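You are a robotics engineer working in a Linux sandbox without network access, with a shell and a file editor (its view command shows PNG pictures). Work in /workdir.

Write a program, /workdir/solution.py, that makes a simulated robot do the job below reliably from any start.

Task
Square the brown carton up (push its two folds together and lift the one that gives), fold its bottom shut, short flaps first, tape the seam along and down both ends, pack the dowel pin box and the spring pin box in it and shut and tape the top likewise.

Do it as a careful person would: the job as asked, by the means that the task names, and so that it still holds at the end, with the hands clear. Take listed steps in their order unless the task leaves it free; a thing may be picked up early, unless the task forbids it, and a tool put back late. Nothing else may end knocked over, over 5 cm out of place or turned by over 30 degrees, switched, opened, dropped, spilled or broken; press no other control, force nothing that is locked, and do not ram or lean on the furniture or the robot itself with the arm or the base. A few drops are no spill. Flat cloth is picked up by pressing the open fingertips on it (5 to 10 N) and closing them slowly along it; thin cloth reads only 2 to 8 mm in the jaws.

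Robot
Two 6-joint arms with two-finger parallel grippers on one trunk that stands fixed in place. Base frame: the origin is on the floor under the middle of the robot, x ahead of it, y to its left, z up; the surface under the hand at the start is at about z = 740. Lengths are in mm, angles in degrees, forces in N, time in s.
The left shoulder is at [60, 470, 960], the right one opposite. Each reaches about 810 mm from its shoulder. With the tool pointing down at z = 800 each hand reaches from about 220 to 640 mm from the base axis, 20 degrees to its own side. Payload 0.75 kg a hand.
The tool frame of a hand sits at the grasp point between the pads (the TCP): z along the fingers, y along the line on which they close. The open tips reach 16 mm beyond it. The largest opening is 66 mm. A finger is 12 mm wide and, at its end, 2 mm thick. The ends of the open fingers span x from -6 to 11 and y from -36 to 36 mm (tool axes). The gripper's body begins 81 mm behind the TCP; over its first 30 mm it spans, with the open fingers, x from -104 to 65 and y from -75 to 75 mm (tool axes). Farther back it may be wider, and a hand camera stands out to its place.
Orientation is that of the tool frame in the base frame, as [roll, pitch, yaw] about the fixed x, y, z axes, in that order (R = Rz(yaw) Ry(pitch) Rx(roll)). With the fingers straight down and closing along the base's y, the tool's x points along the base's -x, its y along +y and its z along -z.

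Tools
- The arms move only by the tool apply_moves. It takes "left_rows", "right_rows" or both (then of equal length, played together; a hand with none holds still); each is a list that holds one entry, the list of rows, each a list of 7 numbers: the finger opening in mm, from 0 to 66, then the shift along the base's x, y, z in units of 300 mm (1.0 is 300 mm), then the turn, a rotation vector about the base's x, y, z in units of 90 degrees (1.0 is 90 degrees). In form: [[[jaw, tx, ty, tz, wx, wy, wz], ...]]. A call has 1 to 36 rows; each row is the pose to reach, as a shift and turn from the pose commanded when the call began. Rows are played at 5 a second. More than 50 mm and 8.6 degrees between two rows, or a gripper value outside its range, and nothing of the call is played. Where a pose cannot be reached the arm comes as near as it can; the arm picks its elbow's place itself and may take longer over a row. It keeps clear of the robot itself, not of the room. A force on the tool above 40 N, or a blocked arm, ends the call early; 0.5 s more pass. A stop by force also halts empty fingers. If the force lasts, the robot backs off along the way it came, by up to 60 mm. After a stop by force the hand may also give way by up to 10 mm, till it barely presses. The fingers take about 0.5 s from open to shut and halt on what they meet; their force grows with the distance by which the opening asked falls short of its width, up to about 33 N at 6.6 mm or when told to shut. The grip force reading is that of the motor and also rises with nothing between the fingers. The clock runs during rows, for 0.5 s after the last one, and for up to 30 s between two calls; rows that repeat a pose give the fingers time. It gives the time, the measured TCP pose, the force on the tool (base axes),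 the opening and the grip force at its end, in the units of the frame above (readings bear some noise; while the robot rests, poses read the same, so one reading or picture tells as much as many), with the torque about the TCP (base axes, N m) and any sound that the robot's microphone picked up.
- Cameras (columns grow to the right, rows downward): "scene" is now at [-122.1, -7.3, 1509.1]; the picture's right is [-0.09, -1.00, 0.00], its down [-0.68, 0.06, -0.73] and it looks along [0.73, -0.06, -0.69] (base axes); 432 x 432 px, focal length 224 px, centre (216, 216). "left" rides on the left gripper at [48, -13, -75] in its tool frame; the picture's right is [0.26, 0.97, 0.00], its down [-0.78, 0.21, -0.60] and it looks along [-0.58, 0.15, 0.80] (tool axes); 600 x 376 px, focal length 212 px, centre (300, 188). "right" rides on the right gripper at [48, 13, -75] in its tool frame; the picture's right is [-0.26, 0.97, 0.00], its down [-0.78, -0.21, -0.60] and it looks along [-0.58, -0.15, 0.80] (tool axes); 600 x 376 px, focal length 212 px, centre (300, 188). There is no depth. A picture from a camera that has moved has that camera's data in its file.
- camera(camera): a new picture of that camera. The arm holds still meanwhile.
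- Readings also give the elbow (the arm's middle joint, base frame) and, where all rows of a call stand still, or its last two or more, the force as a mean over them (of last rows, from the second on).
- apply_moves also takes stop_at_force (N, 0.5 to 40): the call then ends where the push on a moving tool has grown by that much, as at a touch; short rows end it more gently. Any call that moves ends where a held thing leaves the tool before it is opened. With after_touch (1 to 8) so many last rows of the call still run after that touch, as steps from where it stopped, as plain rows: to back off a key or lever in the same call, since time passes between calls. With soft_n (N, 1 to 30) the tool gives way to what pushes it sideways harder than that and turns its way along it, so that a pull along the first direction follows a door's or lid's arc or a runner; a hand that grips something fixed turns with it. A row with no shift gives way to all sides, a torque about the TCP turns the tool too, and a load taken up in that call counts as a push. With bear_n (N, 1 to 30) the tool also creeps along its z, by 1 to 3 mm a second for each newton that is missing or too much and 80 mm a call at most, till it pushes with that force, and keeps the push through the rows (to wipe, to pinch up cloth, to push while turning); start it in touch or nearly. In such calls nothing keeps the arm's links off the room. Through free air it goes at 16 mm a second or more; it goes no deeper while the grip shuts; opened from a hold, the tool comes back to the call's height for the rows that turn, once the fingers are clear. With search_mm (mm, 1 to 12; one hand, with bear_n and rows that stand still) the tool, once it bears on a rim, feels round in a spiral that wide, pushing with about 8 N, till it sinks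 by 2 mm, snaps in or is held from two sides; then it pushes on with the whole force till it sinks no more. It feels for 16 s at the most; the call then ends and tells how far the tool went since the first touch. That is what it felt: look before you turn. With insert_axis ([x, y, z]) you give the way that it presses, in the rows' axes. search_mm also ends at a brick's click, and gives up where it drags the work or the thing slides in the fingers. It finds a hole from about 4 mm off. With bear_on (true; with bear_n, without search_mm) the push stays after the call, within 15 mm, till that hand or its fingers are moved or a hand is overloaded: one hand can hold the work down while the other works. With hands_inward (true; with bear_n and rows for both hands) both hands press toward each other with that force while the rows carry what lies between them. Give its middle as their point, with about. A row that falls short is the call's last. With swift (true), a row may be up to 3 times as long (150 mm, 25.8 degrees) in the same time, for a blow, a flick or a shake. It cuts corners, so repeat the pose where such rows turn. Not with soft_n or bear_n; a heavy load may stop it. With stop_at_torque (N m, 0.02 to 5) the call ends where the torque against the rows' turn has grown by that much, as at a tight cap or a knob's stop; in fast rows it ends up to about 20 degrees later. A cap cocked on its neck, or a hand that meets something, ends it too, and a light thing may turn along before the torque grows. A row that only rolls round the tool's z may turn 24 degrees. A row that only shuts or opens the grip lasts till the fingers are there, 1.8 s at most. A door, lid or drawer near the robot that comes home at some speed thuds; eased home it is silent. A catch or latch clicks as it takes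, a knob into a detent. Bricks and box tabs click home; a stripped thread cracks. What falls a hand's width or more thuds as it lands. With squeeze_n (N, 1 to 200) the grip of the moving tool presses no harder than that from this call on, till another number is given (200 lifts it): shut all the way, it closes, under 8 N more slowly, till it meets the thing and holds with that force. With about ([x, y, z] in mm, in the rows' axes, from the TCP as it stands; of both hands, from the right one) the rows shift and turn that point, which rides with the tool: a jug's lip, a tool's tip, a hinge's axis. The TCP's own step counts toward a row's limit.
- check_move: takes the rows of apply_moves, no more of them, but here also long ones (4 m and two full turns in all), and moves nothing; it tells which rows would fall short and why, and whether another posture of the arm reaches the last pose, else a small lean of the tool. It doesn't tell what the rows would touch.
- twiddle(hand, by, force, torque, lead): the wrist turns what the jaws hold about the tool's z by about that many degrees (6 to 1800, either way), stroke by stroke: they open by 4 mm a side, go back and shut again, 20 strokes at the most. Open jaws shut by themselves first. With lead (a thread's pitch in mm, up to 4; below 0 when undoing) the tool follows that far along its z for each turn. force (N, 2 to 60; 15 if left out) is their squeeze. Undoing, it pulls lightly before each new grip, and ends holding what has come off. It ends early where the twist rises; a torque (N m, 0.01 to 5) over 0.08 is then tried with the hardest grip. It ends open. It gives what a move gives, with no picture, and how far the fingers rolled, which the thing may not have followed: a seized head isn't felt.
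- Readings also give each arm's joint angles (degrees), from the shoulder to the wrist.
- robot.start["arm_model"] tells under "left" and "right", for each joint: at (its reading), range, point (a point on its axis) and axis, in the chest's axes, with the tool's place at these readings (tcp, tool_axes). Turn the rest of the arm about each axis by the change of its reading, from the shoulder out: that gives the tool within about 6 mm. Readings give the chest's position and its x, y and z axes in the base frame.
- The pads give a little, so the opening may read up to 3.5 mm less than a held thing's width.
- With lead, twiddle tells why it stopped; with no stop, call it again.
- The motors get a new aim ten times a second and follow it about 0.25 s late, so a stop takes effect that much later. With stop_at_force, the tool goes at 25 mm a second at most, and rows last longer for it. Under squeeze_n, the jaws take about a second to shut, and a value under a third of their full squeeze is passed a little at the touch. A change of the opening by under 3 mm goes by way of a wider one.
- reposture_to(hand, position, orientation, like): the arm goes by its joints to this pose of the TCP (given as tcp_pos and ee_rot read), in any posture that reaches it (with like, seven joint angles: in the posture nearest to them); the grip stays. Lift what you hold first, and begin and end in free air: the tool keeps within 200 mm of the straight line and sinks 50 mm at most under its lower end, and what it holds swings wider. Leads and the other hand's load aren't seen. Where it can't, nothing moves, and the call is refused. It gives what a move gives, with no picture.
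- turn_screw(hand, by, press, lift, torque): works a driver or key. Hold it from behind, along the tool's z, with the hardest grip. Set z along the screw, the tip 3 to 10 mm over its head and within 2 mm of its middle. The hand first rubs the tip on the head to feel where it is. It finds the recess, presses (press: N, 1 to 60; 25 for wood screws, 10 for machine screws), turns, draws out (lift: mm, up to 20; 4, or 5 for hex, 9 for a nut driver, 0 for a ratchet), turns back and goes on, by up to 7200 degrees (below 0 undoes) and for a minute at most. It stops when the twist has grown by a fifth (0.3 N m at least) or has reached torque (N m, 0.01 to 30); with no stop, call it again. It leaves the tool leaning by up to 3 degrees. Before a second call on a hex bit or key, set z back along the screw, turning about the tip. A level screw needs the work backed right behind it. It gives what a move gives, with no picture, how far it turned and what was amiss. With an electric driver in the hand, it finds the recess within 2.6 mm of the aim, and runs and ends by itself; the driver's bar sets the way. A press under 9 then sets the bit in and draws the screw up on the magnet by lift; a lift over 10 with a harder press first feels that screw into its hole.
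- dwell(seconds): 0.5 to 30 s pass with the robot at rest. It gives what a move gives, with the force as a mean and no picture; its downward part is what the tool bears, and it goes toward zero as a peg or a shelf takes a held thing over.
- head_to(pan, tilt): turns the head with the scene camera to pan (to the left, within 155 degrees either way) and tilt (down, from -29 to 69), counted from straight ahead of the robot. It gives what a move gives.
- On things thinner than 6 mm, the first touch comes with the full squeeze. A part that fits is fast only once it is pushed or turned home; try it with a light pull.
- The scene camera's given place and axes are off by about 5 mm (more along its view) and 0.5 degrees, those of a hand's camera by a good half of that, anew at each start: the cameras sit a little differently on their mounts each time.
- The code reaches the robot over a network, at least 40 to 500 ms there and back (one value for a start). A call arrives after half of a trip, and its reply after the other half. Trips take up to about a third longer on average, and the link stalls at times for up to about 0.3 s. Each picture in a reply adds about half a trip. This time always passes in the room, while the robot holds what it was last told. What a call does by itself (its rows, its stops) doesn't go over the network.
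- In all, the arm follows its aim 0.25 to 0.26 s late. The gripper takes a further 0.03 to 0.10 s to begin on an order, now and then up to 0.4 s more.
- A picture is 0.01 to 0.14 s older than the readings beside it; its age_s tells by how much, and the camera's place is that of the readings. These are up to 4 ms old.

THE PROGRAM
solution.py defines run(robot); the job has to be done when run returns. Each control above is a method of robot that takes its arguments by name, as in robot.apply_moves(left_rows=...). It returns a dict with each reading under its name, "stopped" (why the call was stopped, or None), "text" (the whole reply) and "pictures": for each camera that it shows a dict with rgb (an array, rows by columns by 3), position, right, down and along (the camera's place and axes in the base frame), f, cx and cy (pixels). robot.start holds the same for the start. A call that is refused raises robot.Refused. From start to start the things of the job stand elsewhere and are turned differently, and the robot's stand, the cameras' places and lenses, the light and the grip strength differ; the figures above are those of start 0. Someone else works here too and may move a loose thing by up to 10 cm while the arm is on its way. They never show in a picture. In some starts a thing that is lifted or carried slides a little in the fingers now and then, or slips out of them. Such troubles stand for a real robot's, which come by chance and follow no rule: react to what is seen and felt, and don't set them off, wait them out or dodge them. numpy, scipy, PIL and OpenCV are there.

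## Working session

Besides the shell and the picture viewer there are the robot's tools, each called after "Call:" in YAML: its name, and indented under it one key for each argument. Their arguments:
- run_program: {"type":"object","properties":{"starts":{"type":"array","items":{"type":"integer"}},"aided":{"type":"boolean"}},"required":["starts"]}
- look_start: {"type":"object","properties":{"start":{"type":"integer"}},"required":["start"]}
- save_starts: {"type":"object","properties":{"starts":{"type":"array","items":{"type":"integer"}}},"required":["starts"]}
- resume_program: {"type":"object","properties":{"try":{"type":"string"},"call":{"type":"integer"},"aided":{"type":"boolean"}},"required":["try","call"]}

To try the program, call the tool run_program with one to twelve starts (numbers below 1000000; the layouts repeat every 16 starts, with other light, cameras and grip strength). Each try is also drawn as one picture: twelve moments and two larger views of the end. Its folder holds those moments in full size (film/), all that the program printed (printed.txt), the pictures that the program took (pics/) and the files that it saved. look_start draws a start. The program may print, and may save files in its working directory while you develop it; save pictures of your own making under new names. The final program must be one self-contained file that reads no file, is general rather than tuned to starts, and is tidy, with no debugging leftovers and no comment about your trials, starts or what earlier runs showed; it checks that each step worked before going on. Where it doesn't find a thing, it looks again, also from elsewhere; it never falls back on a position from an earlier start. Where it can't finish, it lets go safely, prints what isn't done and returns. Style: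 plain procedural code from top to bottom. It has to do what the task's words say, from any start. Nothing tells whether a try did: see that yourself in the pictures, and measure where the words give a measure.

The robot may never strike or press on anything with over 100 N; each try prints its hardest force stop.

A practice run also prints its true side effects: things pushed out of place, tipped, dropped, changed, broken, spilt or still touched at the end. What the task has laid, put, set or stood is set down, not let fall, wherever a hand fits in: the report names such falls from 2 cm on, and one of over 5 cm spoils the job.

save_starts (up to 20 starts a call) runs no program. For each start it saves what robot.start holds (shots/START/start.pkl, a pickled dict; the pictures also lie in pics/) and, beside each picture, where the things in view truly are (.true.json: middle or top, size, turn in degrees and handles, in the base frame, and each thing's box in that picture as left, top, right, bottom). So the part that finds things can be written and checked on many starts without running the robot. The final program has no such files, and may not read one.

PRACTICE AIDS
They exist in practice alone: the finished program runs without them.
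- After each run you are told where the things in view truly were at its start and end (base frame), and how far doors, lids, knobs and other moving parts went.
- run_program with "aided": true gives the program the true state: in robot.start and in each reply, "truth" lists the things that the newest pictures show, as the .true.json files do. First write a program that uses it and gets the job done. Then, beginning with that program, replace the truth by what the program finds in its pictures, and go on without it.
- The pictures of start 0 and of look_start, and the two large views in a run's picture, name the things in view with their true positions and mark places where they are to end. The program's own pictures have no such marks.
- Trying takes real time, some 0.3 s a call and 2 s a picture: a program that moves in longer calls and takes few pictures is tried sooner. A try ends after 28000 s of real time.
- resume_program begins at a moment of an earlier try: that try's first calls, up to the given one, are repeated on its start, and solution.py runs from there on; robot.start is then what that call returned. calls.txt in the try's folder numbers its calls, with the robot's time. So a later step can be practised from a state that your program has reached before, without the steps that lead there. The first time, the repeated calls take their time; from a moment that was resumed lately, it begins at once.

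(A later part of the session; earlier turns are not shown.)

View /workdir/view/a.png

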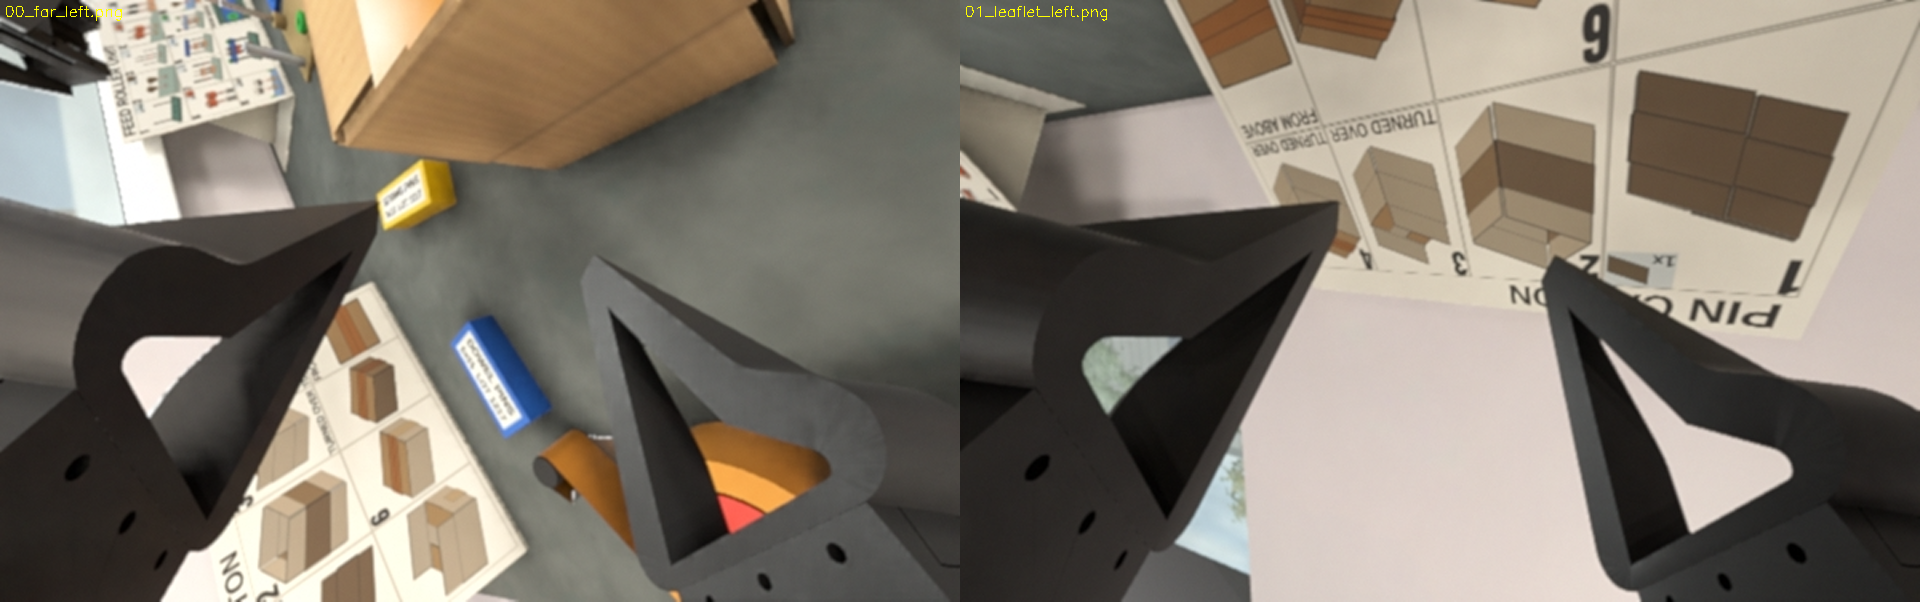

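```bash
cd /workdir; ls; ls runs | tail -10; ls exp tools
```

```text
__pycache__
exp
pics
runs
shots
solution.py
start0
tools
view
034_start0
035_start0
036_start0
037_start0
038_start0
039_start0
040_start0
041_start0
042_start0
043_start0
exp:
core.py
dev.py
e1.py
e10.py
e11.py
e12.py
e13.py
e14.py
e15.py
e16.py
e17.py
e18.py
e2.py
e3.py
e4.py
e5.py
e6.py
e7.py
e8.py
e9.py
kin.py
lib0.py
lib1.py
steps.py

tools:
a1.py
a2.py
a3.py
b.sh
ctx.py
handshape.py
lag.py
lag2.py
lag3.py
mont.py
off.py
p.sh
plot.py
rect.py
t1.py
t2.py
t3.py
zoom.py
```

```bash
cd /workdir; cat exp/core.py; cat exp/dev.py
```

```text
import numpy as np
import cv2
from scipy.optimize import least_squares
from scipy.spatial.transform import Rotation

X, Y, Z = np.eye(3)
HANDS = ("left", "right")
SIDE = {"left": 1, "right": -1}
LIMITS = np.array([[-172, 172], [-102, 68], [18, 175], [-172, 172], [-103, 124], [-172, 172]], float)
TOOL = np.array([[0, 0, 1], [0, 1, 0], [-1, 0, 0]], float)
SAG = np.array([0, 2.85, 1.05, 4.5, 1.3, 0])
FRICTION = np.array([0.15, 0.25, 0.36, 0.2, 0.27, 0.26])
FRICTION_LOAD = np.array([0, 1.6, 0.47, 0.6, 0, 0])

state = {}
arms = {h: {} for h in HANDS}


class Trouble(Exception):
    """A step could not be done."""


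def vec(*v):
    return np.array(v, float)


def unit(v):
    return np.asarray(v, float) / np.linalg.norm(v)


def turn(axis, degrees):
    return Rotation.from_rotvec(unit(axis) * np.radians(degrees)).as_matrix()


def rotvec(R):
    return Rotation.from_matrix(R).as_rotvec()


def matrix(w):
    return Rotation.from_rotvec(w).as_matrix()


def angle(R):
    return np.degrees(np.linalg.norm(rotvec(R)))


def sin(d):
    return np.sin(np.radians(d))


def cos(d):
    return np.cos(np.radians(d))


def heading(d):
    return vec(cos(d), sin(d), 0)


def bearing(v):
    return np.degrees(np.arctan2(v[1], v[0]))


def wrap(d, period=360):
    return (d + period / 2) % period - period / 2


def frame(z, y):
    z = unit(z)
    y = unit(y - z * (y @ z))
    return np.column_stack([np.cross(y, z), y, z])


def rx(d):
    return np.array([[1, 0, 0], [0, cos(d), -sin(d)], [0, sin(d), cos(d)]])


def ry(d):
    return np.array([[cos(d), 0, sin(d)], [0, 1, 0], [-sin(d), 0, cos(d)]])


def rz(d):
    return np.array([[cos(d), -sin(d), 0], [sin(d), cos(d), 0], [0, 0, 1]])


# ---------------------------------------------------------------- arms

def links(hand, q):
    """TCP, tool axes, and each joint's axis and a point on it."""
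    s = SIDE[hand]
    shoulder = vec(60, 470 * s, 960)
    upper = rz(-s * q[0]) @ ry(q[1])
    elbow = shoulder + upper @ [60, 0, 300]
    fore = upper @ ry(q[2] - 90)
    wrist = elbow + 300 * fore[:, 0]
    rolled = fore @ rx(-s * q[3])
    end = rolled @ ry(q[4]) @ rx(-s * q[5])
    axes = np.array([-s * Z, upper[:, 1], upper[:, 1], -s * fore[:, 0], rolled[:, 1], -s * end[:, 0]])
    return wrist + 200 * end[:, 0], end @ TOOL, axes, np.array([shoulder, shoulder, elbow, wrist, wrist, wrist])


def solve(hand, p, R, near=None, flip=False):
    """Joint angles for a pose, in the posture nearest to near; None if it is too far away."""
    s = SIDE[hand]
    w = p - 200 * R[:, 2] - [60, 470 * s, 960]
    d, a = np.linalg.norm(w), np.hypot(60, 300)
    c1, c2 = (a * a + d * d - 9e4) / (2 * a * d), (a * a + 9e4 - d * d) / (600 * a)
    if max(abs(c1), abs(c2)) > 1:
        return None
    offset = np.degrees(np.arctan2(60, 300))
    q1 = np.degrees(np.arctan2(np.hypot(w[0], w[1]), w[2]) - np.arccos(c1)) - offset
    q2 = 180 - np.degrees(np.arccos(c2)) + offset
    M = (rz(bearing(w)) @ ry(q1 + q2 - 90)).T @ R @ TOOL.T
    q = vec(-s * bearing(w), q1, q2, -s * np.degrees(np.arctan2(M[1, 0], -M[2, 0])),
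            np.degrees(np.arccos(np.clip(M[0, 0], -1, 1))), -s * np.degrees(np.arctan2(M[0, 1], M[0, 2])))
    both = [q, wrap(q * [1, 1, 1, 1, -1, 1] + [0, 0, 0, 180, 0, 180])]
    if near is None:
        return both[flip]
    return min((near + wrap(c - near) for c in both), key=lambda c: np.abs(c - near).sum())


def slack(q):
    return -99 if q is None else np.minimum(q - LIMITS[:, 0], LIMITS[:, 1] - q).min()


def room(hand, poses, flip=False):
    """The least distance (degrees) from a joint's end or a straight wrist along a chain of poses."""
    q, least = None, 99
    for pose in poses:
        q = solve(hand, pose[0], pose[1], q, flip)
        least = min(least, slack(q))
        if q is None:
            break
        least = min(least, (-q[4] if flip else q[4]) - 5)
    return least


def call(name, **args):
    reply = getattr(state["robot"], name)(**args)
    if "left_tcp_pos" in reply:
        state["reading"] = reply
    return reply


def reading(hand, name):
    return np.array(state["reading"][hand + "_" + name], float)


def pose_of(hand):
    return reading(hand, "tcp_pos"), Rotation.from_euler("xyz", reading(hand, "ee_rot"), degrees=True).as_matrix()


def joints(hand):
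    return solve(hand, *pose_of(hand), reading(hand, "joint angles")[[0, 1, 3, 4, 5, 6]])


def goal_of(hand):
    return links(hand, arms[hand]["q"])[:2]


def adopt(hand):
    """Take the measured pose as both goal and command, as the robot does after a stop."""
    arms[hand].update(q=joints(hand), sent=pose_of(hand), way=np.zeros(6), bias=np.zeros(6))


def command(hand):
    """The pose to ask for so that the soft joints come to rest at the goal."""
    arm = arms[hand]
    p, R, axes, points = links(hand, arm["q"])
    lever = np.einsum("ij,ij->i", np.cross(p - 100 * R[:, 2] - points, -Z), axes) / 1000
    q = arm["q"] + arm["bias"] - SAG * lever + (FRICTION + FRICTION_LOAD * np.abs(lever)) * arm["way"]
    return links(hand, np.clip(q, LIMITS[:, 0] - 2, LIMITS[:, 1] + 1))[:2]


def between(a, b, t):
    return a[0] + (b[0] - a[0]) * t, matrix(rotvec(b[1] @ a[1].T) * t) @ a[1]


def steps(a, b, step, turn_step):
    return max(1, int(np.ceil(max(np.linalg.norm(b[0] - a[0]) / step, angle(b[1] @ a[1].T) / turn_step) - 1e-6)))


def play(plan, hold=0, **options):
    """Play equally long lists of joint goals; False if the robot stopped early."""
    rows = {h: [arms[h]["sent"]] for h in plan}
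    for k in range(len(next(iter(plan.values())))):
        aims = {}
        for h in plan:
            arm = arms[h]
            arm["way"] = np.clip(arm["way"] + (plan[h][k] - arm["q"]) / 0.15, -1, 1)
            arm["q"] = plan[h][k]
            aims[h] = command(h)
        n = max(steps(rows[h][-1], aims[h], 49, 8.4) for h in plan)
        for h in plan:
            last = rows[h][-1]
            rows[h] += [between(last, aims[h], (i + 1) / n) for i in range(n)]
    rows = {h: r[1:] + r[-1:] * hold for h, r in rows.items()}
    for first in range(0, len(next(iter(rows.values()))), 36):
        args = {}
        for h, r in rows.items():
            p0, R0 = arms[h]["sent"]
            part = r[first:first + 36]
            args[h + "_rows"] = [[[float(arms[h]["jaw"]), *((p - p0) / 300).tolist(),
                                   *(rotvec(R @ R0.T) / (np.pi / 2)).tolist()] for p, R in part]]
            arms[h]["sent"] = part[-1]
        reply = call("apply_moves", **args, **options)
        if reply["stopped"] or "out of reach" in reply["text"]:
            for h in plan:
                adopt(h)
            state["stop"] = reply["stopped"] or "out of reach"
            return False
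    return True


def move(left=None, right=None, step=30, turn_step=6, hold=0, **options):
    """Straight moves through poses (position, axes); None keeps what the hand has."""
    routes = {h: r if isinstance(r, list) else [r] for h, r in zip(HANDS, (left, right)) if r is not None}
    plan = {h: [arms[h]["q"]] for h in routes}
    now = {h: goal_of(h) for h in routes}
    for k in range(max(map(len, routes.values()))):
        then = {}
        for h, r in routes.items():
            pose = (*r[min(k, len(r) - 1)], None, None)
            then[h] = tuple(now[h][i] if pose[i] is None else pose[i] for i in range(2))
        n = max(steps(now[h], then[h], step, turn_step) for h in routes)
        for h in routes:
            for i in range(n):
                q = solve(h, *between(now[h], then[h], (i + 1) / n), plan[h][-1])
                if slack(q) < 0:
                    raise Trouble(f"the {h} hand cannot reach {then[h][0].round()}")
                plan[h].append(q)
        now = then
    return play({h: p[1:] for h, p in plan.items()}, hold, **options)


def shift(left=None, right=None, **options):
    return move(*[None if d is None else (goal_of(h)[0] + d,) for h, d in zip(HANDS, (left, right))], **options)


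def swing(left=None, right=None, flip=False, **options):
    """Go to poses through free air: the TCP along a line where it can, the wrist by its joints."""
    ends = {h: (pose[0], solve(h, *pose, flip=flip)) for h, pose in zip(HANDS, (left, right)) if pose is not None}
    for h, (p, q) in ends.items():
        if slack(q) < 0:
            raise Trouble(f"the {h} hand cannot reach {p.round()}")
    n = 1 + int(max(max(np.abs(q - arms[h]["q"]).max() / 7, np.linalg.norm(p - goal_of(h)[0]) / 35)
                    for h, (p, q) in ends.items()))
    plan = {}
    for h, (p, q) in ends.items():
        p0, q0 = goal_of(h)[0], arms[h]["q"]
        plan[h] = []
        for t in np.arange(1, n + 1) / n:
            mixed = q0 + (q - q0) * t
            for _ in range(3):
                tcp, _, axes, points = links(h, mixed)
                J = np.radians(np.cross(axes[:3], tcp - points[:3]).T)
                mixed[:3] += np.linalg.solve(J.T @ J + 0.3 * np.eye(3), J.T @ (p0 + (p - p0) * t - tcp))
                mixed = np.clip(mixed, LIMITS[:, 0], LIMITS[:, 1])
            plan[h].append(mixed)
    return play(plan, **options)


def settle(*hands, tolerance=1.5, tries=3):
    """Take out what is left between goal and reading, in free air."""
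    for _ in range(tries):
        off = [h for h in hands if np.linalg.norm(goal_of(h)[0] - pose_of(h)[0]) > tolerance]
        if not off:
            return
        for h in off:
            arm = arms[h]
            error = arm["q"] - joints(h)
            arm["bias"] = arm["bias"] + 0.8 * error
            arm["way"] = np.clip(arm["way"] + error / 0.25, -1, 1)
        play({h: [arms[h]["q"]] for h in off})


def jaws(left=None, right=None, wait=3, **options):
    hands = [h for h, j in zip(HANDS, (left, right)) if j is not None]
    for h, j in zip(HANDS, (left, right)):
        if j is not None:
            arms[h]["jaw"] = j
    return play({h: [arms[h]["q"]] for h in hands}, wait, **options)

import pickle, os, copy
np.set_printoptions(precision=1, suppress=True, linewidth=200)
class S: pass
_LOG=open('log.txt','w') if __name__!='offline' else None
if _LOG:
    def print(*a): _LOG.write(' '.join(str(x) for x in a)+'\n'); _LOG.flush()
V={}
def I(v): return '('+','.join(str(int(round(x))) for x in v)+')'
def upd(r):
    if 'truth' in r: S.truth={t['name'].replace('brown carton ',''):t for t in r['truth']}
def mark(): S.hist[S.call]=copy.deepcopy((arms,V))
_call=call; _play=play
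def call(name,**a):
    r=_call(name,**a); S.call+=1; upd(r); mark()
    odd=[f'{k}: {v}' for k,v in r.items() if not k.startswith(('left_','right_','left joints','right joints','chest','head','time','truth','pictures','text','stop','taken'))]
    if odd: print('   note',odd)
    if r.get('stopped'): print(f'   [{S.call}] STOP',r['stopped'][:90])
    return r
def play(*a,**k):
    ok=_play(*a,**k); mark(); return ok
def pic(c,tag=None):
    P=call('camera',camera=c)['pictures'][c]
    if tag: cv2.imwrite(f'{len(S.rec):02d}_{tag}_{c}.png',P['rgb'][:,:,::-1])
    S.rec.append(dict(tag=tag,cam=c,pic=P,truth=S.truth,last={k:v for k,v in state['reading'].items() if k not in('pictures','truth','text')}))
    return P
def st(tag='',hands=HANDS):
    s=f"[{S.call}] {tag}:"
    for h in hands:
        p,R=pose_of(h); o=float(reading(h,'opening'))
        s+=f" {h[0].upper()} {I(p)} d{I(p-goal_of(h)[0])} F{I(reading(h,'force'))}"+(f" o{o}" if abs(o-arms[h]['jaw'])>1 else '')
    print(s)
def cart():
    T=S.truth; th=[T[n]['now'] if n!='back wall' else 180-T[n]['now'] for n in('left wall','right wall','back wall') if n in T]
    th=np.mean(th) if th else 90; d=vec(-cos(th),sin(th),0); n=vec(sin(th),cos(th),0)
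    L0,R0=vec(100,0,0),vec(-100,0,0)
    W={'front':vec(0,-1.75,0),'right':R0+70*d-1.75*n,'left':L0+70*d+1.75*n,'back':140*d+vec(0,1.75,0)}
    P={'right':R0,'back':R0+140*d,'left':L0+140*d}; M=[];O=[]
    for w,c in W.items():
        k='brown carton' if w=='front' else w+' wall'
        if k in T:
            M.append(c);O.append(T[k]['centre'])
            if w in P: M.append(P[w]);O.append(T[k]['pivot'])
        for e,s in(('top',1),('bottom',-1)):
            k=f'{w} {e} flap'
            if k in T: M.append(c+Z*s*(50.5 if w in('front','back') else 46.5));O.append(T[k]['pivot'])
    M=np.array(M);O=np.array(O,float)
    R=Rotation.align_vectors(O-O.mean(0),M-M.mean(0))[0].as_matrix()
    return O.mean(0)+R@(70*d-M.mean(0)),R,th
def cs(tag=''):
    try: p,R,th=cart()
    except Exception: print('     no carton'); return
    fl=' '.join(''.join(w[0] for w in n.split()[:2])+f"={t['now']:.0f}" for n,t in sorted(S.truth.items()) if 'flap' in n and abs(t['now'])>1.5)
    print(f'     {tag} C{I(p)} a{I(100*R[:,0])} c{I(100*R[:,2])} th{th:.0f} {fl}')
def tr(*names):
    print('      ',' '.join(f"{n[-7:]}:"+I(t.get('centre',t.get('top')))+''.join(f" {k}{t[k]:.0f}" for k in('yaw','tilt') if k in t) for n,t in S.truth.items() if n in names))
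def run(robot):
    S.hist={}; S.call=0; S.rec=[]; S.truth={}
    state['robot']=robot; state['reading']=robot.start; upd(robot.start)
    if RESUME:
        S.call=RESUME[1]; f=f'/workdir/{RESUME[0]}/state.pkl'
        if os.path.exists(f): S.hist=pickle.load(open(f,'rb'))
    saved=S.hist.get(S.call)
    if 'left_tcp_pos' not in robot.start: call('dwell',seconds=0.5)
    if saved and len(saved)==2:
        for h in HANDS: arms[h].update(saved[0][h])
        V.update(saved[1])
    else:
        for h in HANDS:
            adopt(h); arms[h]['jaw']=float(np.clip(reading(h,'opening'),0,66))
    try: main()
    except Exception:
        import traceback; print(traceback.format_exc()[-700:])
    finally:
        mark(); pickle.dump(S.rec,open('rec.pkl','wb')); pickle.dump(S.hist,open('state.pkl','wb'))
```

```bash
cd /workdir; cat exp/steps.py; cat tools/b.sh tools/p.sh tools/ctx.py
```

```text
def resync(h,p,R):
    call('reposture_to',hand=h,position=p.tolist(),orientation=Rotation.from_matrix(R).as_euler('xyz',degrees=True).tolist())
    adopt(h); arms[h]['sent']=(p,R)
def either(h,make):
    c=[make(s) for s in(1,-1)]; m=[room(h,x) for x in c]; print('   room',h,I(m)); return c[int(np.argmax(m))]
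DOWN=frame(-Z,Y)
def clamp_pose(h,p,R,dc,sq,sgn,off=(0,0,0),tilt=30):
    a=R[:,0]*np.sign(R[1,0]); out=SIDE[h]*a; d=R@dc; n=np.cross(a,d); lam=tilt*n[2]
    z=-out*cos(lam)-n*sin(lam)
    return p+R@vec(*off)+out*(103.5-sq)-16*z,frame(z,sgn*d)
def clamp_plan(path,dc,sq,off=(0,0,0)):
    out={}
    for h in HANDS:
        opts=[]
        for sgn in(1,-1):
            P=[clamp_pose(h,p,R,dc,sq,sgn,off) for p,R in path]; opts.append((room(h,P),sgn,P))
        m,sgn,P=max(opts,key=lambda o:o[0]); print(h,'room',[round(o[0]) for o in opts],I(solve(h,*P[0])),I(solve(h,*P[-1]))); out[h]=(sgn,P)
    return out
def cam_axes(h):
    s=SIDE[h]; C=np.array([[0.26*s,0.97,0],[-0.78,0.21*s,-0.60],[-0.58,0.15*s,0.80]]).T
    U,_,W=np.linalg.svd(C); return vec(48,-13*s,-75),U@W
def viewpose(h,eye,target,down,up=25):
    c,C=cam_axes(h); W=frame(target-eye,down)@rx(-up); R=W@C.T
    return eye-R@c,R

def best_view(h,eye,tg,up=22):
    d=unit(tg-eye); e=unit(np.cross(d,[0.3,0.2,1]))
    return max((viewpose(h,eye,tg,turn(d,k)@e,up) for k in range(0,360,15)),key=lambda P:min(room(h,[P]),25)+0.3*min(P[0][2]-820,40))
def gunR(t,al):
    gx=-(cos(al)*t+sin(al)*Z); gy=-sin(al)*t+cos(al)*Z
    return np.column_stack([gx,gy,np.cross(gx,gy)])
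def gun_true():
    g=S.truth.get('red tape gun')
    if not g or 'handles' not in g: return None
    C=np.array(g['centre'],float); H=np.array(g['handles'][0],float); gy=-pose_of('left')[1][:,1]
    gx=unit(C-H-20*gy); G0=np.column_stack([gx,unit(gy-gx*(gx@gy)),unit(np.cross(gx,gy))])
    f=lambda w:(lambda G:np.r_[G@vec(93,20,0)-(C-H),(np.degrees(np.arccos(G[2,2]))-g['tilt'])*2,5*(G[:,1]-gy)])(matrix(w)@G0)
    G=matrix(least_squares(f,np.zeros(3)).x)@G0
    return H+G@vec(236,-26,0),G
def gs(tag=''):
    r=gun_true(); p,R=pose_of('left'); s=f"[{S.call}] {tag} Ld{I(p-goal_of('left')[0])} F{I(reading('left','force'))} o{reading('left','opening')}"
    if r:
        ro,G=r; t=V['t']; l=np.cross(Z,t); c=V['c']
        try: c=cart()[0]
        except Exception: pass
        d=ro-c; s+=f" roller s{d@t:.0f} l{d@l:.0f} z{d[2]-52.3:.0f} al{np.degrees(np.arctan2(-G[2,0],-G[:,0]@t)):.0f} gz{I(np.degrees([G[:,2]@t,G[2,2]]))} inhand{I(R.T@(ro-p))}"
    print(s)
def calib():
    ro,G=gun_true(); p,R=goal_of('left'); V['ro']=G.T@(ro-p); V['Tg']=G.T@R
def GP(s,z,al,lat=0):
    t=V['t']; G=gunR(t,al); return V['c']+s*t+(z+52.3)*Z+lat*np.cross(Z,t)-G@V['ro'],G@V['Tg']
def bar(s,lat,z,L=58,sg=1):
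    t=V['t']; l=np.cross(Z,t); d=unit(-Z*cos(L)+l*sin(L))
    return V['c']+s*t+lat*l+(z+52.3)*Z-16*d,frame(d,sg*np.cross(d,t))
def gun_hand(be,H,yaw=0,pg=(50,0,-7)):
    G=rz(yaw); return H+G@vec(*pg),G@frame(vec(sin(be),0,-cos(be)),-Y)
def put_gun(H,yaw=0):
    p,R=gun_hand(25,H,yaw); swing((p+250*Z,R)); move((p+90*Z,R),step=15); settle('left'); tr('red tape gun')
    move((p+4*Z,gun_hand(20,H,yaw)[1]),step=6); st('put',['left']); tr('red tape gun')
    jaws(50); move((p+120*Z,gun_hand(0,H,yaw)[1])); tr('red tape gun')
def see_end(sgn,tag):
    c,R,_=cart(); t=V['t']; l=np.cross(Z,t); arms['left']['jaw']=66
    best=max((best_view('left',c+sgn*a*t+b*l+h*Z,c+sgn*100*t+25*Z) for a in(150,180,210) for b in(40,80,120) for h in(90,130)),key=lambda P:min(room('left',[P]),15)+0.1*(P[0]-c)@t*sgn)
    swing(best); pic('left',tag)
#!/bin/bash
# build: b.sh eN [try call]
cd /workdir
if [ -n "$2" ]; then R="('$2',$3)"; else R=None; fi
(cat exp/core.py; echo "RESUME=$R"; cat exp/dev.py exp/steps.py exp/$1.py) > solution.py
python -m py_compile solution.py
#!/bin/bash
d=$(ls -d /workdir/runs/*/ | tail -${2:-1} | head -1); echo $d
cut -c1-${1:-400} $d/log.txt | sed -E 's/ [a-z]{2}f=-?0//g; s/brown carton//; s/\.0([],])/\1/g; s/  +/ /g; s/\[ /[/g' | tr -d "'" | grep -v "stops so far"
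import sys
__name__='offline'
exec(open('/workdir/exp/core.py').read()); RESUME=None
exec(open('/workdir/exp/dev.py').read()); exec(open('/workdir/exp/steps.py').read())
def load(run,call=None):
    h=pickle.load(open(f'/workdir/runs/{run}/state.pkl','rb')); k=call or max(h)
    for x in HANDS: arms[x].update(h[k][0][x])
    V.update(h[k][1]); return k
```

```bash
cd /workdir; for e in e2 e6 e10 e11 e14 e15 e16 e17 e18; do echo "#### $e"; cat exp/$e.py; done
```

```text
#### e2
def run(robot):
    init(robot)
    v=Rz(-7)@Y; u=Rz(-7)@X
    RL=S.cmd['left'][1]; RR=S.cmd['right'][1]
    S.cmd['left']=(S.cmd['left'][0]-A(13,12,-4),RL); S.cmd['right']=(S.cmd['right'][0]-A(3,-16,-6),RR); S.jaw={'left':0,'right':0}
    cl=S.cmd['left'][0]
    lf=A(379,-131,743)+100*v+A(-3,-8,0)
    for th in (15,25,40,55,70,85,95):
        a=np.radians(th)
        p=lf-(200+140*np.cos(a)-6)*v+(140*np.sin(a)+8)*Z
        move(None,(p-16*RR[:,2],),step=6); st(f'arc{th}'); tr('brown carton')
    pic('left','b');pic('right','b');pic('scene','b')
    move(None,(S.cmd['right'][0]-30*v,),step=6); tr('brown carton')
    move(None,(S.cmd['right'][0]-60*v,),step=10); tr('brown carton')
    S.last=upd(robot.dwell(seconds=10)); tr('brown carton')
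    pic('scene','c');
    dump()
#### e6
def main():
    p,R,th=cart(); cs()
    p1=vec(350,-40,861.5); R1=np.column_stack([Y,X,-Z])
    path=[(p,R),(p+40*Z,R)]+[(between((p,R),(p1,R1),t)[0]+Z*(40+30*sin(180*t)),between((p,R),(p1,R1),t)[1]) for t in np.linspace(0.1,1,10)]+[(p1+10*Z,R1),(p1,R1)]
    dc=unit([0,1,1])
    P=clamp_plan(path,dc,8)
    o={h:clamp_pose(h,p,R,dc,-25,P[h][0]) for h in HANDS}
    swing(*[(o[h][0]+140*Z,o[h][1]) for h in HANDS]); jaws(66,66); move(*[o[h] for h in HANDS]); st('beside'); settle(*HANDS); st('beside'); cs()
    move(*[P[h][1][0] for h in HANDS],step=6); st('squeeze'); cs()
    for k in (slice(1,2),slice(2,7),slice(7,12),slice(12,13),slice(13,14)):
        move(*[P[h][1][k] for h in HANDS],step=12,turn_step=4); st('turn'); cs()
    pic('scene','turned')
    move(*[clamp_pose(h,p1,R1,dc,-30,P[h][0]) for h in HANDS],step=8); st('free'); cs()
    pic('scene','free')
#### e10
def main():
    p,R,th=cart(); cs()
    a=R[:,0]; hinge=p+46.5*Z; b=np.cross(a,Z)
    def P(h,r,phi,lean,w=66):
        out=SIDE[h]*a; d=-Z*cos(lean)-out*sin(lean); tip=hinge+out*(101.7-r*sin(phi))+Z*r*cos(phi)+8*b
        M=frame(d,a)
        return tip-16*d+SIDE[h]*M[:,1]*w/2,M
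    W=[(62,-22,32),(58,-8,32),(52,5,32),(47,20,30),(42,45,25),(38,70,20),(36,90,15),(36,115,12),(38,130,10)]
    for h in HANDS: print(room(h,[P(h,*w) for w in W]))
    shift(*[SIDE[h]*a*40+40*Z for h in HANDS]); jaws(66,66)
    swing(*[(P(h,*W[0])[0]+30*Z,P(h,*W[0])[1]) for h in HANDS])
    move(*[P(h,*W[0]) for h in HANDS]); settle(*HANDS)
    move(*[[P(h,*w) for w in W[1:7]] for h in HANDS],step=5); st(); cs()
    move(*[[P(h,*w) for w in W[7:]] for h in HANDS],step=5); st(); cs()
    for w,phi in ((45,132),(32,136),(24,146),(18,155),(14,162)):
        for h in HANDS: arms[h]['jaw']=w
        move(*[P(h,27/abs(cos(phi)),phi,8,w) for h in HANDS],step=5,hold=2); st(str(w)); cs(); print(reading('left','grip_force'))
    pic('left','in'); pic('scene','in')
    for h in HANDS: arms[h]['jaw']=66
    move(*[P(h,38,130,10) for h in HANDS],step=8)
    move(*[[P(h,30,90,10),P(h,90,10,20)] for h in HANDS],step=12); cs()
    pic('scene','out')
#### e11
def main():
    p,R,th=cart(); a=R[:,0]; b=np.cross(a,Z); hinge=p+50.5*Z
    def Q(h,r,phi,lean):
        out=-SIDE[h]*b; d=unit(-Z-out*np.tan(np.radians(lean))-SIDE[h]*a*0.7); tip=hinge+out*(71.7-r*sin(phi))+Z*r*cos(phi)
        return tip-16*d,frame(d,np.cross(d,-out))
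    W=[(62,-20,25),(58,-8,25),(54,5,25),(51,20,25),(49,32,24),(47,45,22),(45,70,20),(44,90,20),(44,100,20)]
    shift(*[SIDE[h]*a*60+30*Z for h in HANDS]); jaws(0,0)
    swing(*[(Q(h,*W[0])[0]+50*Z,Q(h,*W[0])[1]) for h in HANDS]); move(*[Q(h,*W[0]) for h in HANDS]); settle(*HANDS)
    for w in W[1:]:
        move(*[Q(h,*w) for h in HANDS],step=5); st(str(w)); cs()
        if np.linalg.norm(pose_of('left')[0]-goal_of('left')[0])>32: return
    pic('scene','shut')
    call('dwell',seconds=2); cs()
    move(*[[Q(h,50,60,20),Q(h,110,10,20)] for h in HANDS],step=12); cs()
    pic('scene','free')
#### e14
def main():
    p,R,th=cart(); cs()
    shift(vec(0,100,60),vec(0,-100,60))
    R1=rz(50-bearing(R[:,0]))@R; p1=vec(340,-50,861.5)
    path=[(p,R),(p+8*Z,R)]+[(between((p,R),(p1,R1),t)[0]+8*Z,between((p,R),(p1,R1),t)[1]) for t in np.linspace(0.25,1,4)]+[(p1,R1)]
    dc=Y
    def cp(h,p,R,sq,sg): return clamp_pose(h,p,R,dc,sq,sg,(0,0,-25),62)
    sg={h:max((1,-1),key=lambda s:room(h,[cp(h,*x,3,s) for x in path])) for h in HANDS}
    print(sg,[room(h,[cp(h,*x,3,sg[h]) for x in path]) for h in HANDS])
    o={h:cp(h,p,R,-25,sg[h]) for h in HANDS}
    swing(*[(o[h][0]+140*Z,o[h][1]) for h in HANDS]); jaws(66,66); move(*[o[h] for h in HANDS]); settle(*HANDS); st('beside'); cs()
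    move(*[cp(h,p,R,3,sg[h]) for h in HANDS],step=6); st('squeeze'); cs()
    move(*[[cp(h,*x,3,sg[h]) for x in path[1:]] for h in HANDS],step=12,turn_step=4); st('turn'); cs()
    move(*[cp(h,p1,R1,-30,sg[h]) for h in HANDS],step=8); st('free'); cs()
    shift(200*Z,200*Z)
    swing((vec(360,250,1000),rz(180)@DOWN),(vec(400,-250,1050),DOWN))
    call('head_to',pan=15,tilt=52); cs()
    g=S.truth['red tape gun']; G=rz(g['yaw']-2); H=np.array(g['handles'][0],float)
    Tg=frame(-Z,-Y); pg=vec(50,0,-7); R=G@Tg; p=H+G@pg
    arms['left']['jaw']=50
    move((p+40*Z,R)); settle('left'); move((p,R),step=10); settle('left'); st('at',['left'])
    jaws(0,wait=5); st('grip',['left']); print(reading('left','grip_force')); tr('red tape gun'); pic('left','grip')
    move((p+120*Z,),step=10,hold=3); st('lift',['left']); tr('red tape gun'); print(S.truth.get('red tape gun'))
    pic('scene','lift')
#### e15
def main():
    shift(vec(0,30,110),vec(0,-30,110))
    swing((vec(360,250,1000),rz(180)@DOWN),(vec(350,-280,1050),DOWN))
    call('head_to',pan=15,tilt=52); cs()
    c,Rc,th=cart(); V['c']=c; V['t']=unit(Rc[:,0]*[1,1,0])
    g=S.truth['red tape gun']; G=rz(g['yaw']-2); H=np.array(g['handles'][0],float)
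    Tg=frame(-Z,-Y); pg=vec(50,0,-7); R=G@Tg; p=H+G@pg
    arms['left']['jaw']=50
    move((p+40*Z,R)); settle('left'); move((p,R),step=10); settle('left'); st('at',['left'])
    jaws(0,wait=5); st('grip',['left']); print(reading('left','grip_force')); tr('red tape gun'); pic('left','grip')
    move((p+120*Z,),step=10,hold=3); st('lift',['left']); tr('red tape gun'); print(S.truth.get('red tape gun'))
    pic('scene','lift')
    t=V['t']; l=np.cross(Z,t); ro=vec(233,-26,0)-pg; top=vec(c[0],c[1],914)
    def GP(s,z,al,lat=0):
        G=gunR(t,al); return top+s*t+z*Z+lat*l-G@ro,G@Tg
    move((p+270*Z,),step=15)
    swing(GP(-150,60,80,120),flip=True); st('swing',['left']); print(reading('left','joint angles'),I(arms['left']['q'])); tr('red tape gun'); print(S.truth.get('red tape gun'))
    pic('scene','up')
    d=unit(-Z*cos(35)+l*sin(35)); RR=max((frame(d,s*t) for s in(1,-1)),key=lambda M:M[2,0])
    tip=top+30*t
    print(room('right',[(tip-16*d+k*Z,RR) for k in(70,0)]))
    arms['right']['jaw']=0
    swing(None,(tip-16*d+75*Z,RR)); settle('right'); pic('right','above'); cs()
    for z in(40,20,5,-5):
        move(None,(tip-16*d+z*Z,RR),step=6); st('hold',['right']); cs()
    pic('right','hold'); pic('scene','hold')
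#### e16
def main():
    pic('scene'); gs('start'); calib(); print(V['ro'],V['Tg'])
    print([room('right',[bar(35,35,70,58,s),bar(35,15,0,58,s)]) for s in(1,-1)],bar(35,0,0)[1][:,0])
    V['sg']=sg=max((1,-1),key=lambda s:room('right',[bar(35,35,70,58,s),bar(35,15,0,58,s)]))
    arms['right']['jaw']=0
    swing(None,bar(35,35,75,58,sg)); settle('right'); pic('right','above'); cs()
    for lat,z in((35,50),(30,30),(22,15),(15,0),(15,-6)):
        move(None,bar(35,lat,z,58,sg),step=6); st('hold',['right']); cs()
    pic('right','hold')
    call('reposture_to',hand='left',position=GP(-140,20,76,20)[0].tolist(),orientation=Rotation.from_matrix(GP(-140,20,76,20)[1]).as_euler('xyz',degrees=True).tolist(),like=np.insert(solve('left',*GP(-140,20,76,20)),2,0).tolist())
    adopt('left'); arms['left']['sent']=GP(-140,20,76,20); gs('near'); print(reading('left','joint angles'))
    move(GP(-140,-20,78)); gs('near'); calib(); move(GP(-135,-40,80)); gs('near'); calib()
    pic('right','near'); pic('scene','near'); pic('left','near')
#### e17
def main():
    shift(vec(0,40,30))
    swing(GP(-150,60,55,20)); gs('near'); print(reading('left','joint angles'),I(arms['left']['q'])); calib()
    move(GP(-140,0,62)); gs('near'); calib(); move(GP(-128,-35,72)); gs('near'); calib()
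    pic('scene','near'); pic('left','near')
    for s in (-120,-114,-108,-102):
        move(GP(s,-35,75),step=6); gs('press'); cs()
    pic('scene','press')
    for s,z,al in ((-104,-20,74),(-104,-5,72),(-108,8,70),(-100,8,68),(-80,4,66),(-50,2,64),(-20,2,62)):
        move(GP(s,z,al),step=6); gs(f'{s},{z}'); cs()
    pic('scene','top'); pic('right','top')
#### e18
def main():
    for s,z,al in ((65,-8,48),(75,-6,42),(80,-4,38),(72,-12,36),(60,-16,35),(48,-18,35),(38,-20,35),(36,-30,34),(36,-40,33),(30,-42,33)):
        move(GP(s,z,al,4),step=4,turn_step=2); gs(f'{s},{z},{al}'); cs()
    for s,z,al in ((50,-44,42),(60,-46,50),(68,-48,58),(76,-50,66),(110,-42,70),(150,0,60),(170,60,55)):
        move(GP(s,z,al,4),step=5,turn_step=2); gs(f'{s},{z},{al}')
    move(GP(120,120,55,150)); shift(None,60*Z)
    put_gun(vec(323,219,769)); see_end(1,'far')
    swing(best_view('left',vec(600,150,960),vec(843,77,880))); pic('left','leaflet')
```

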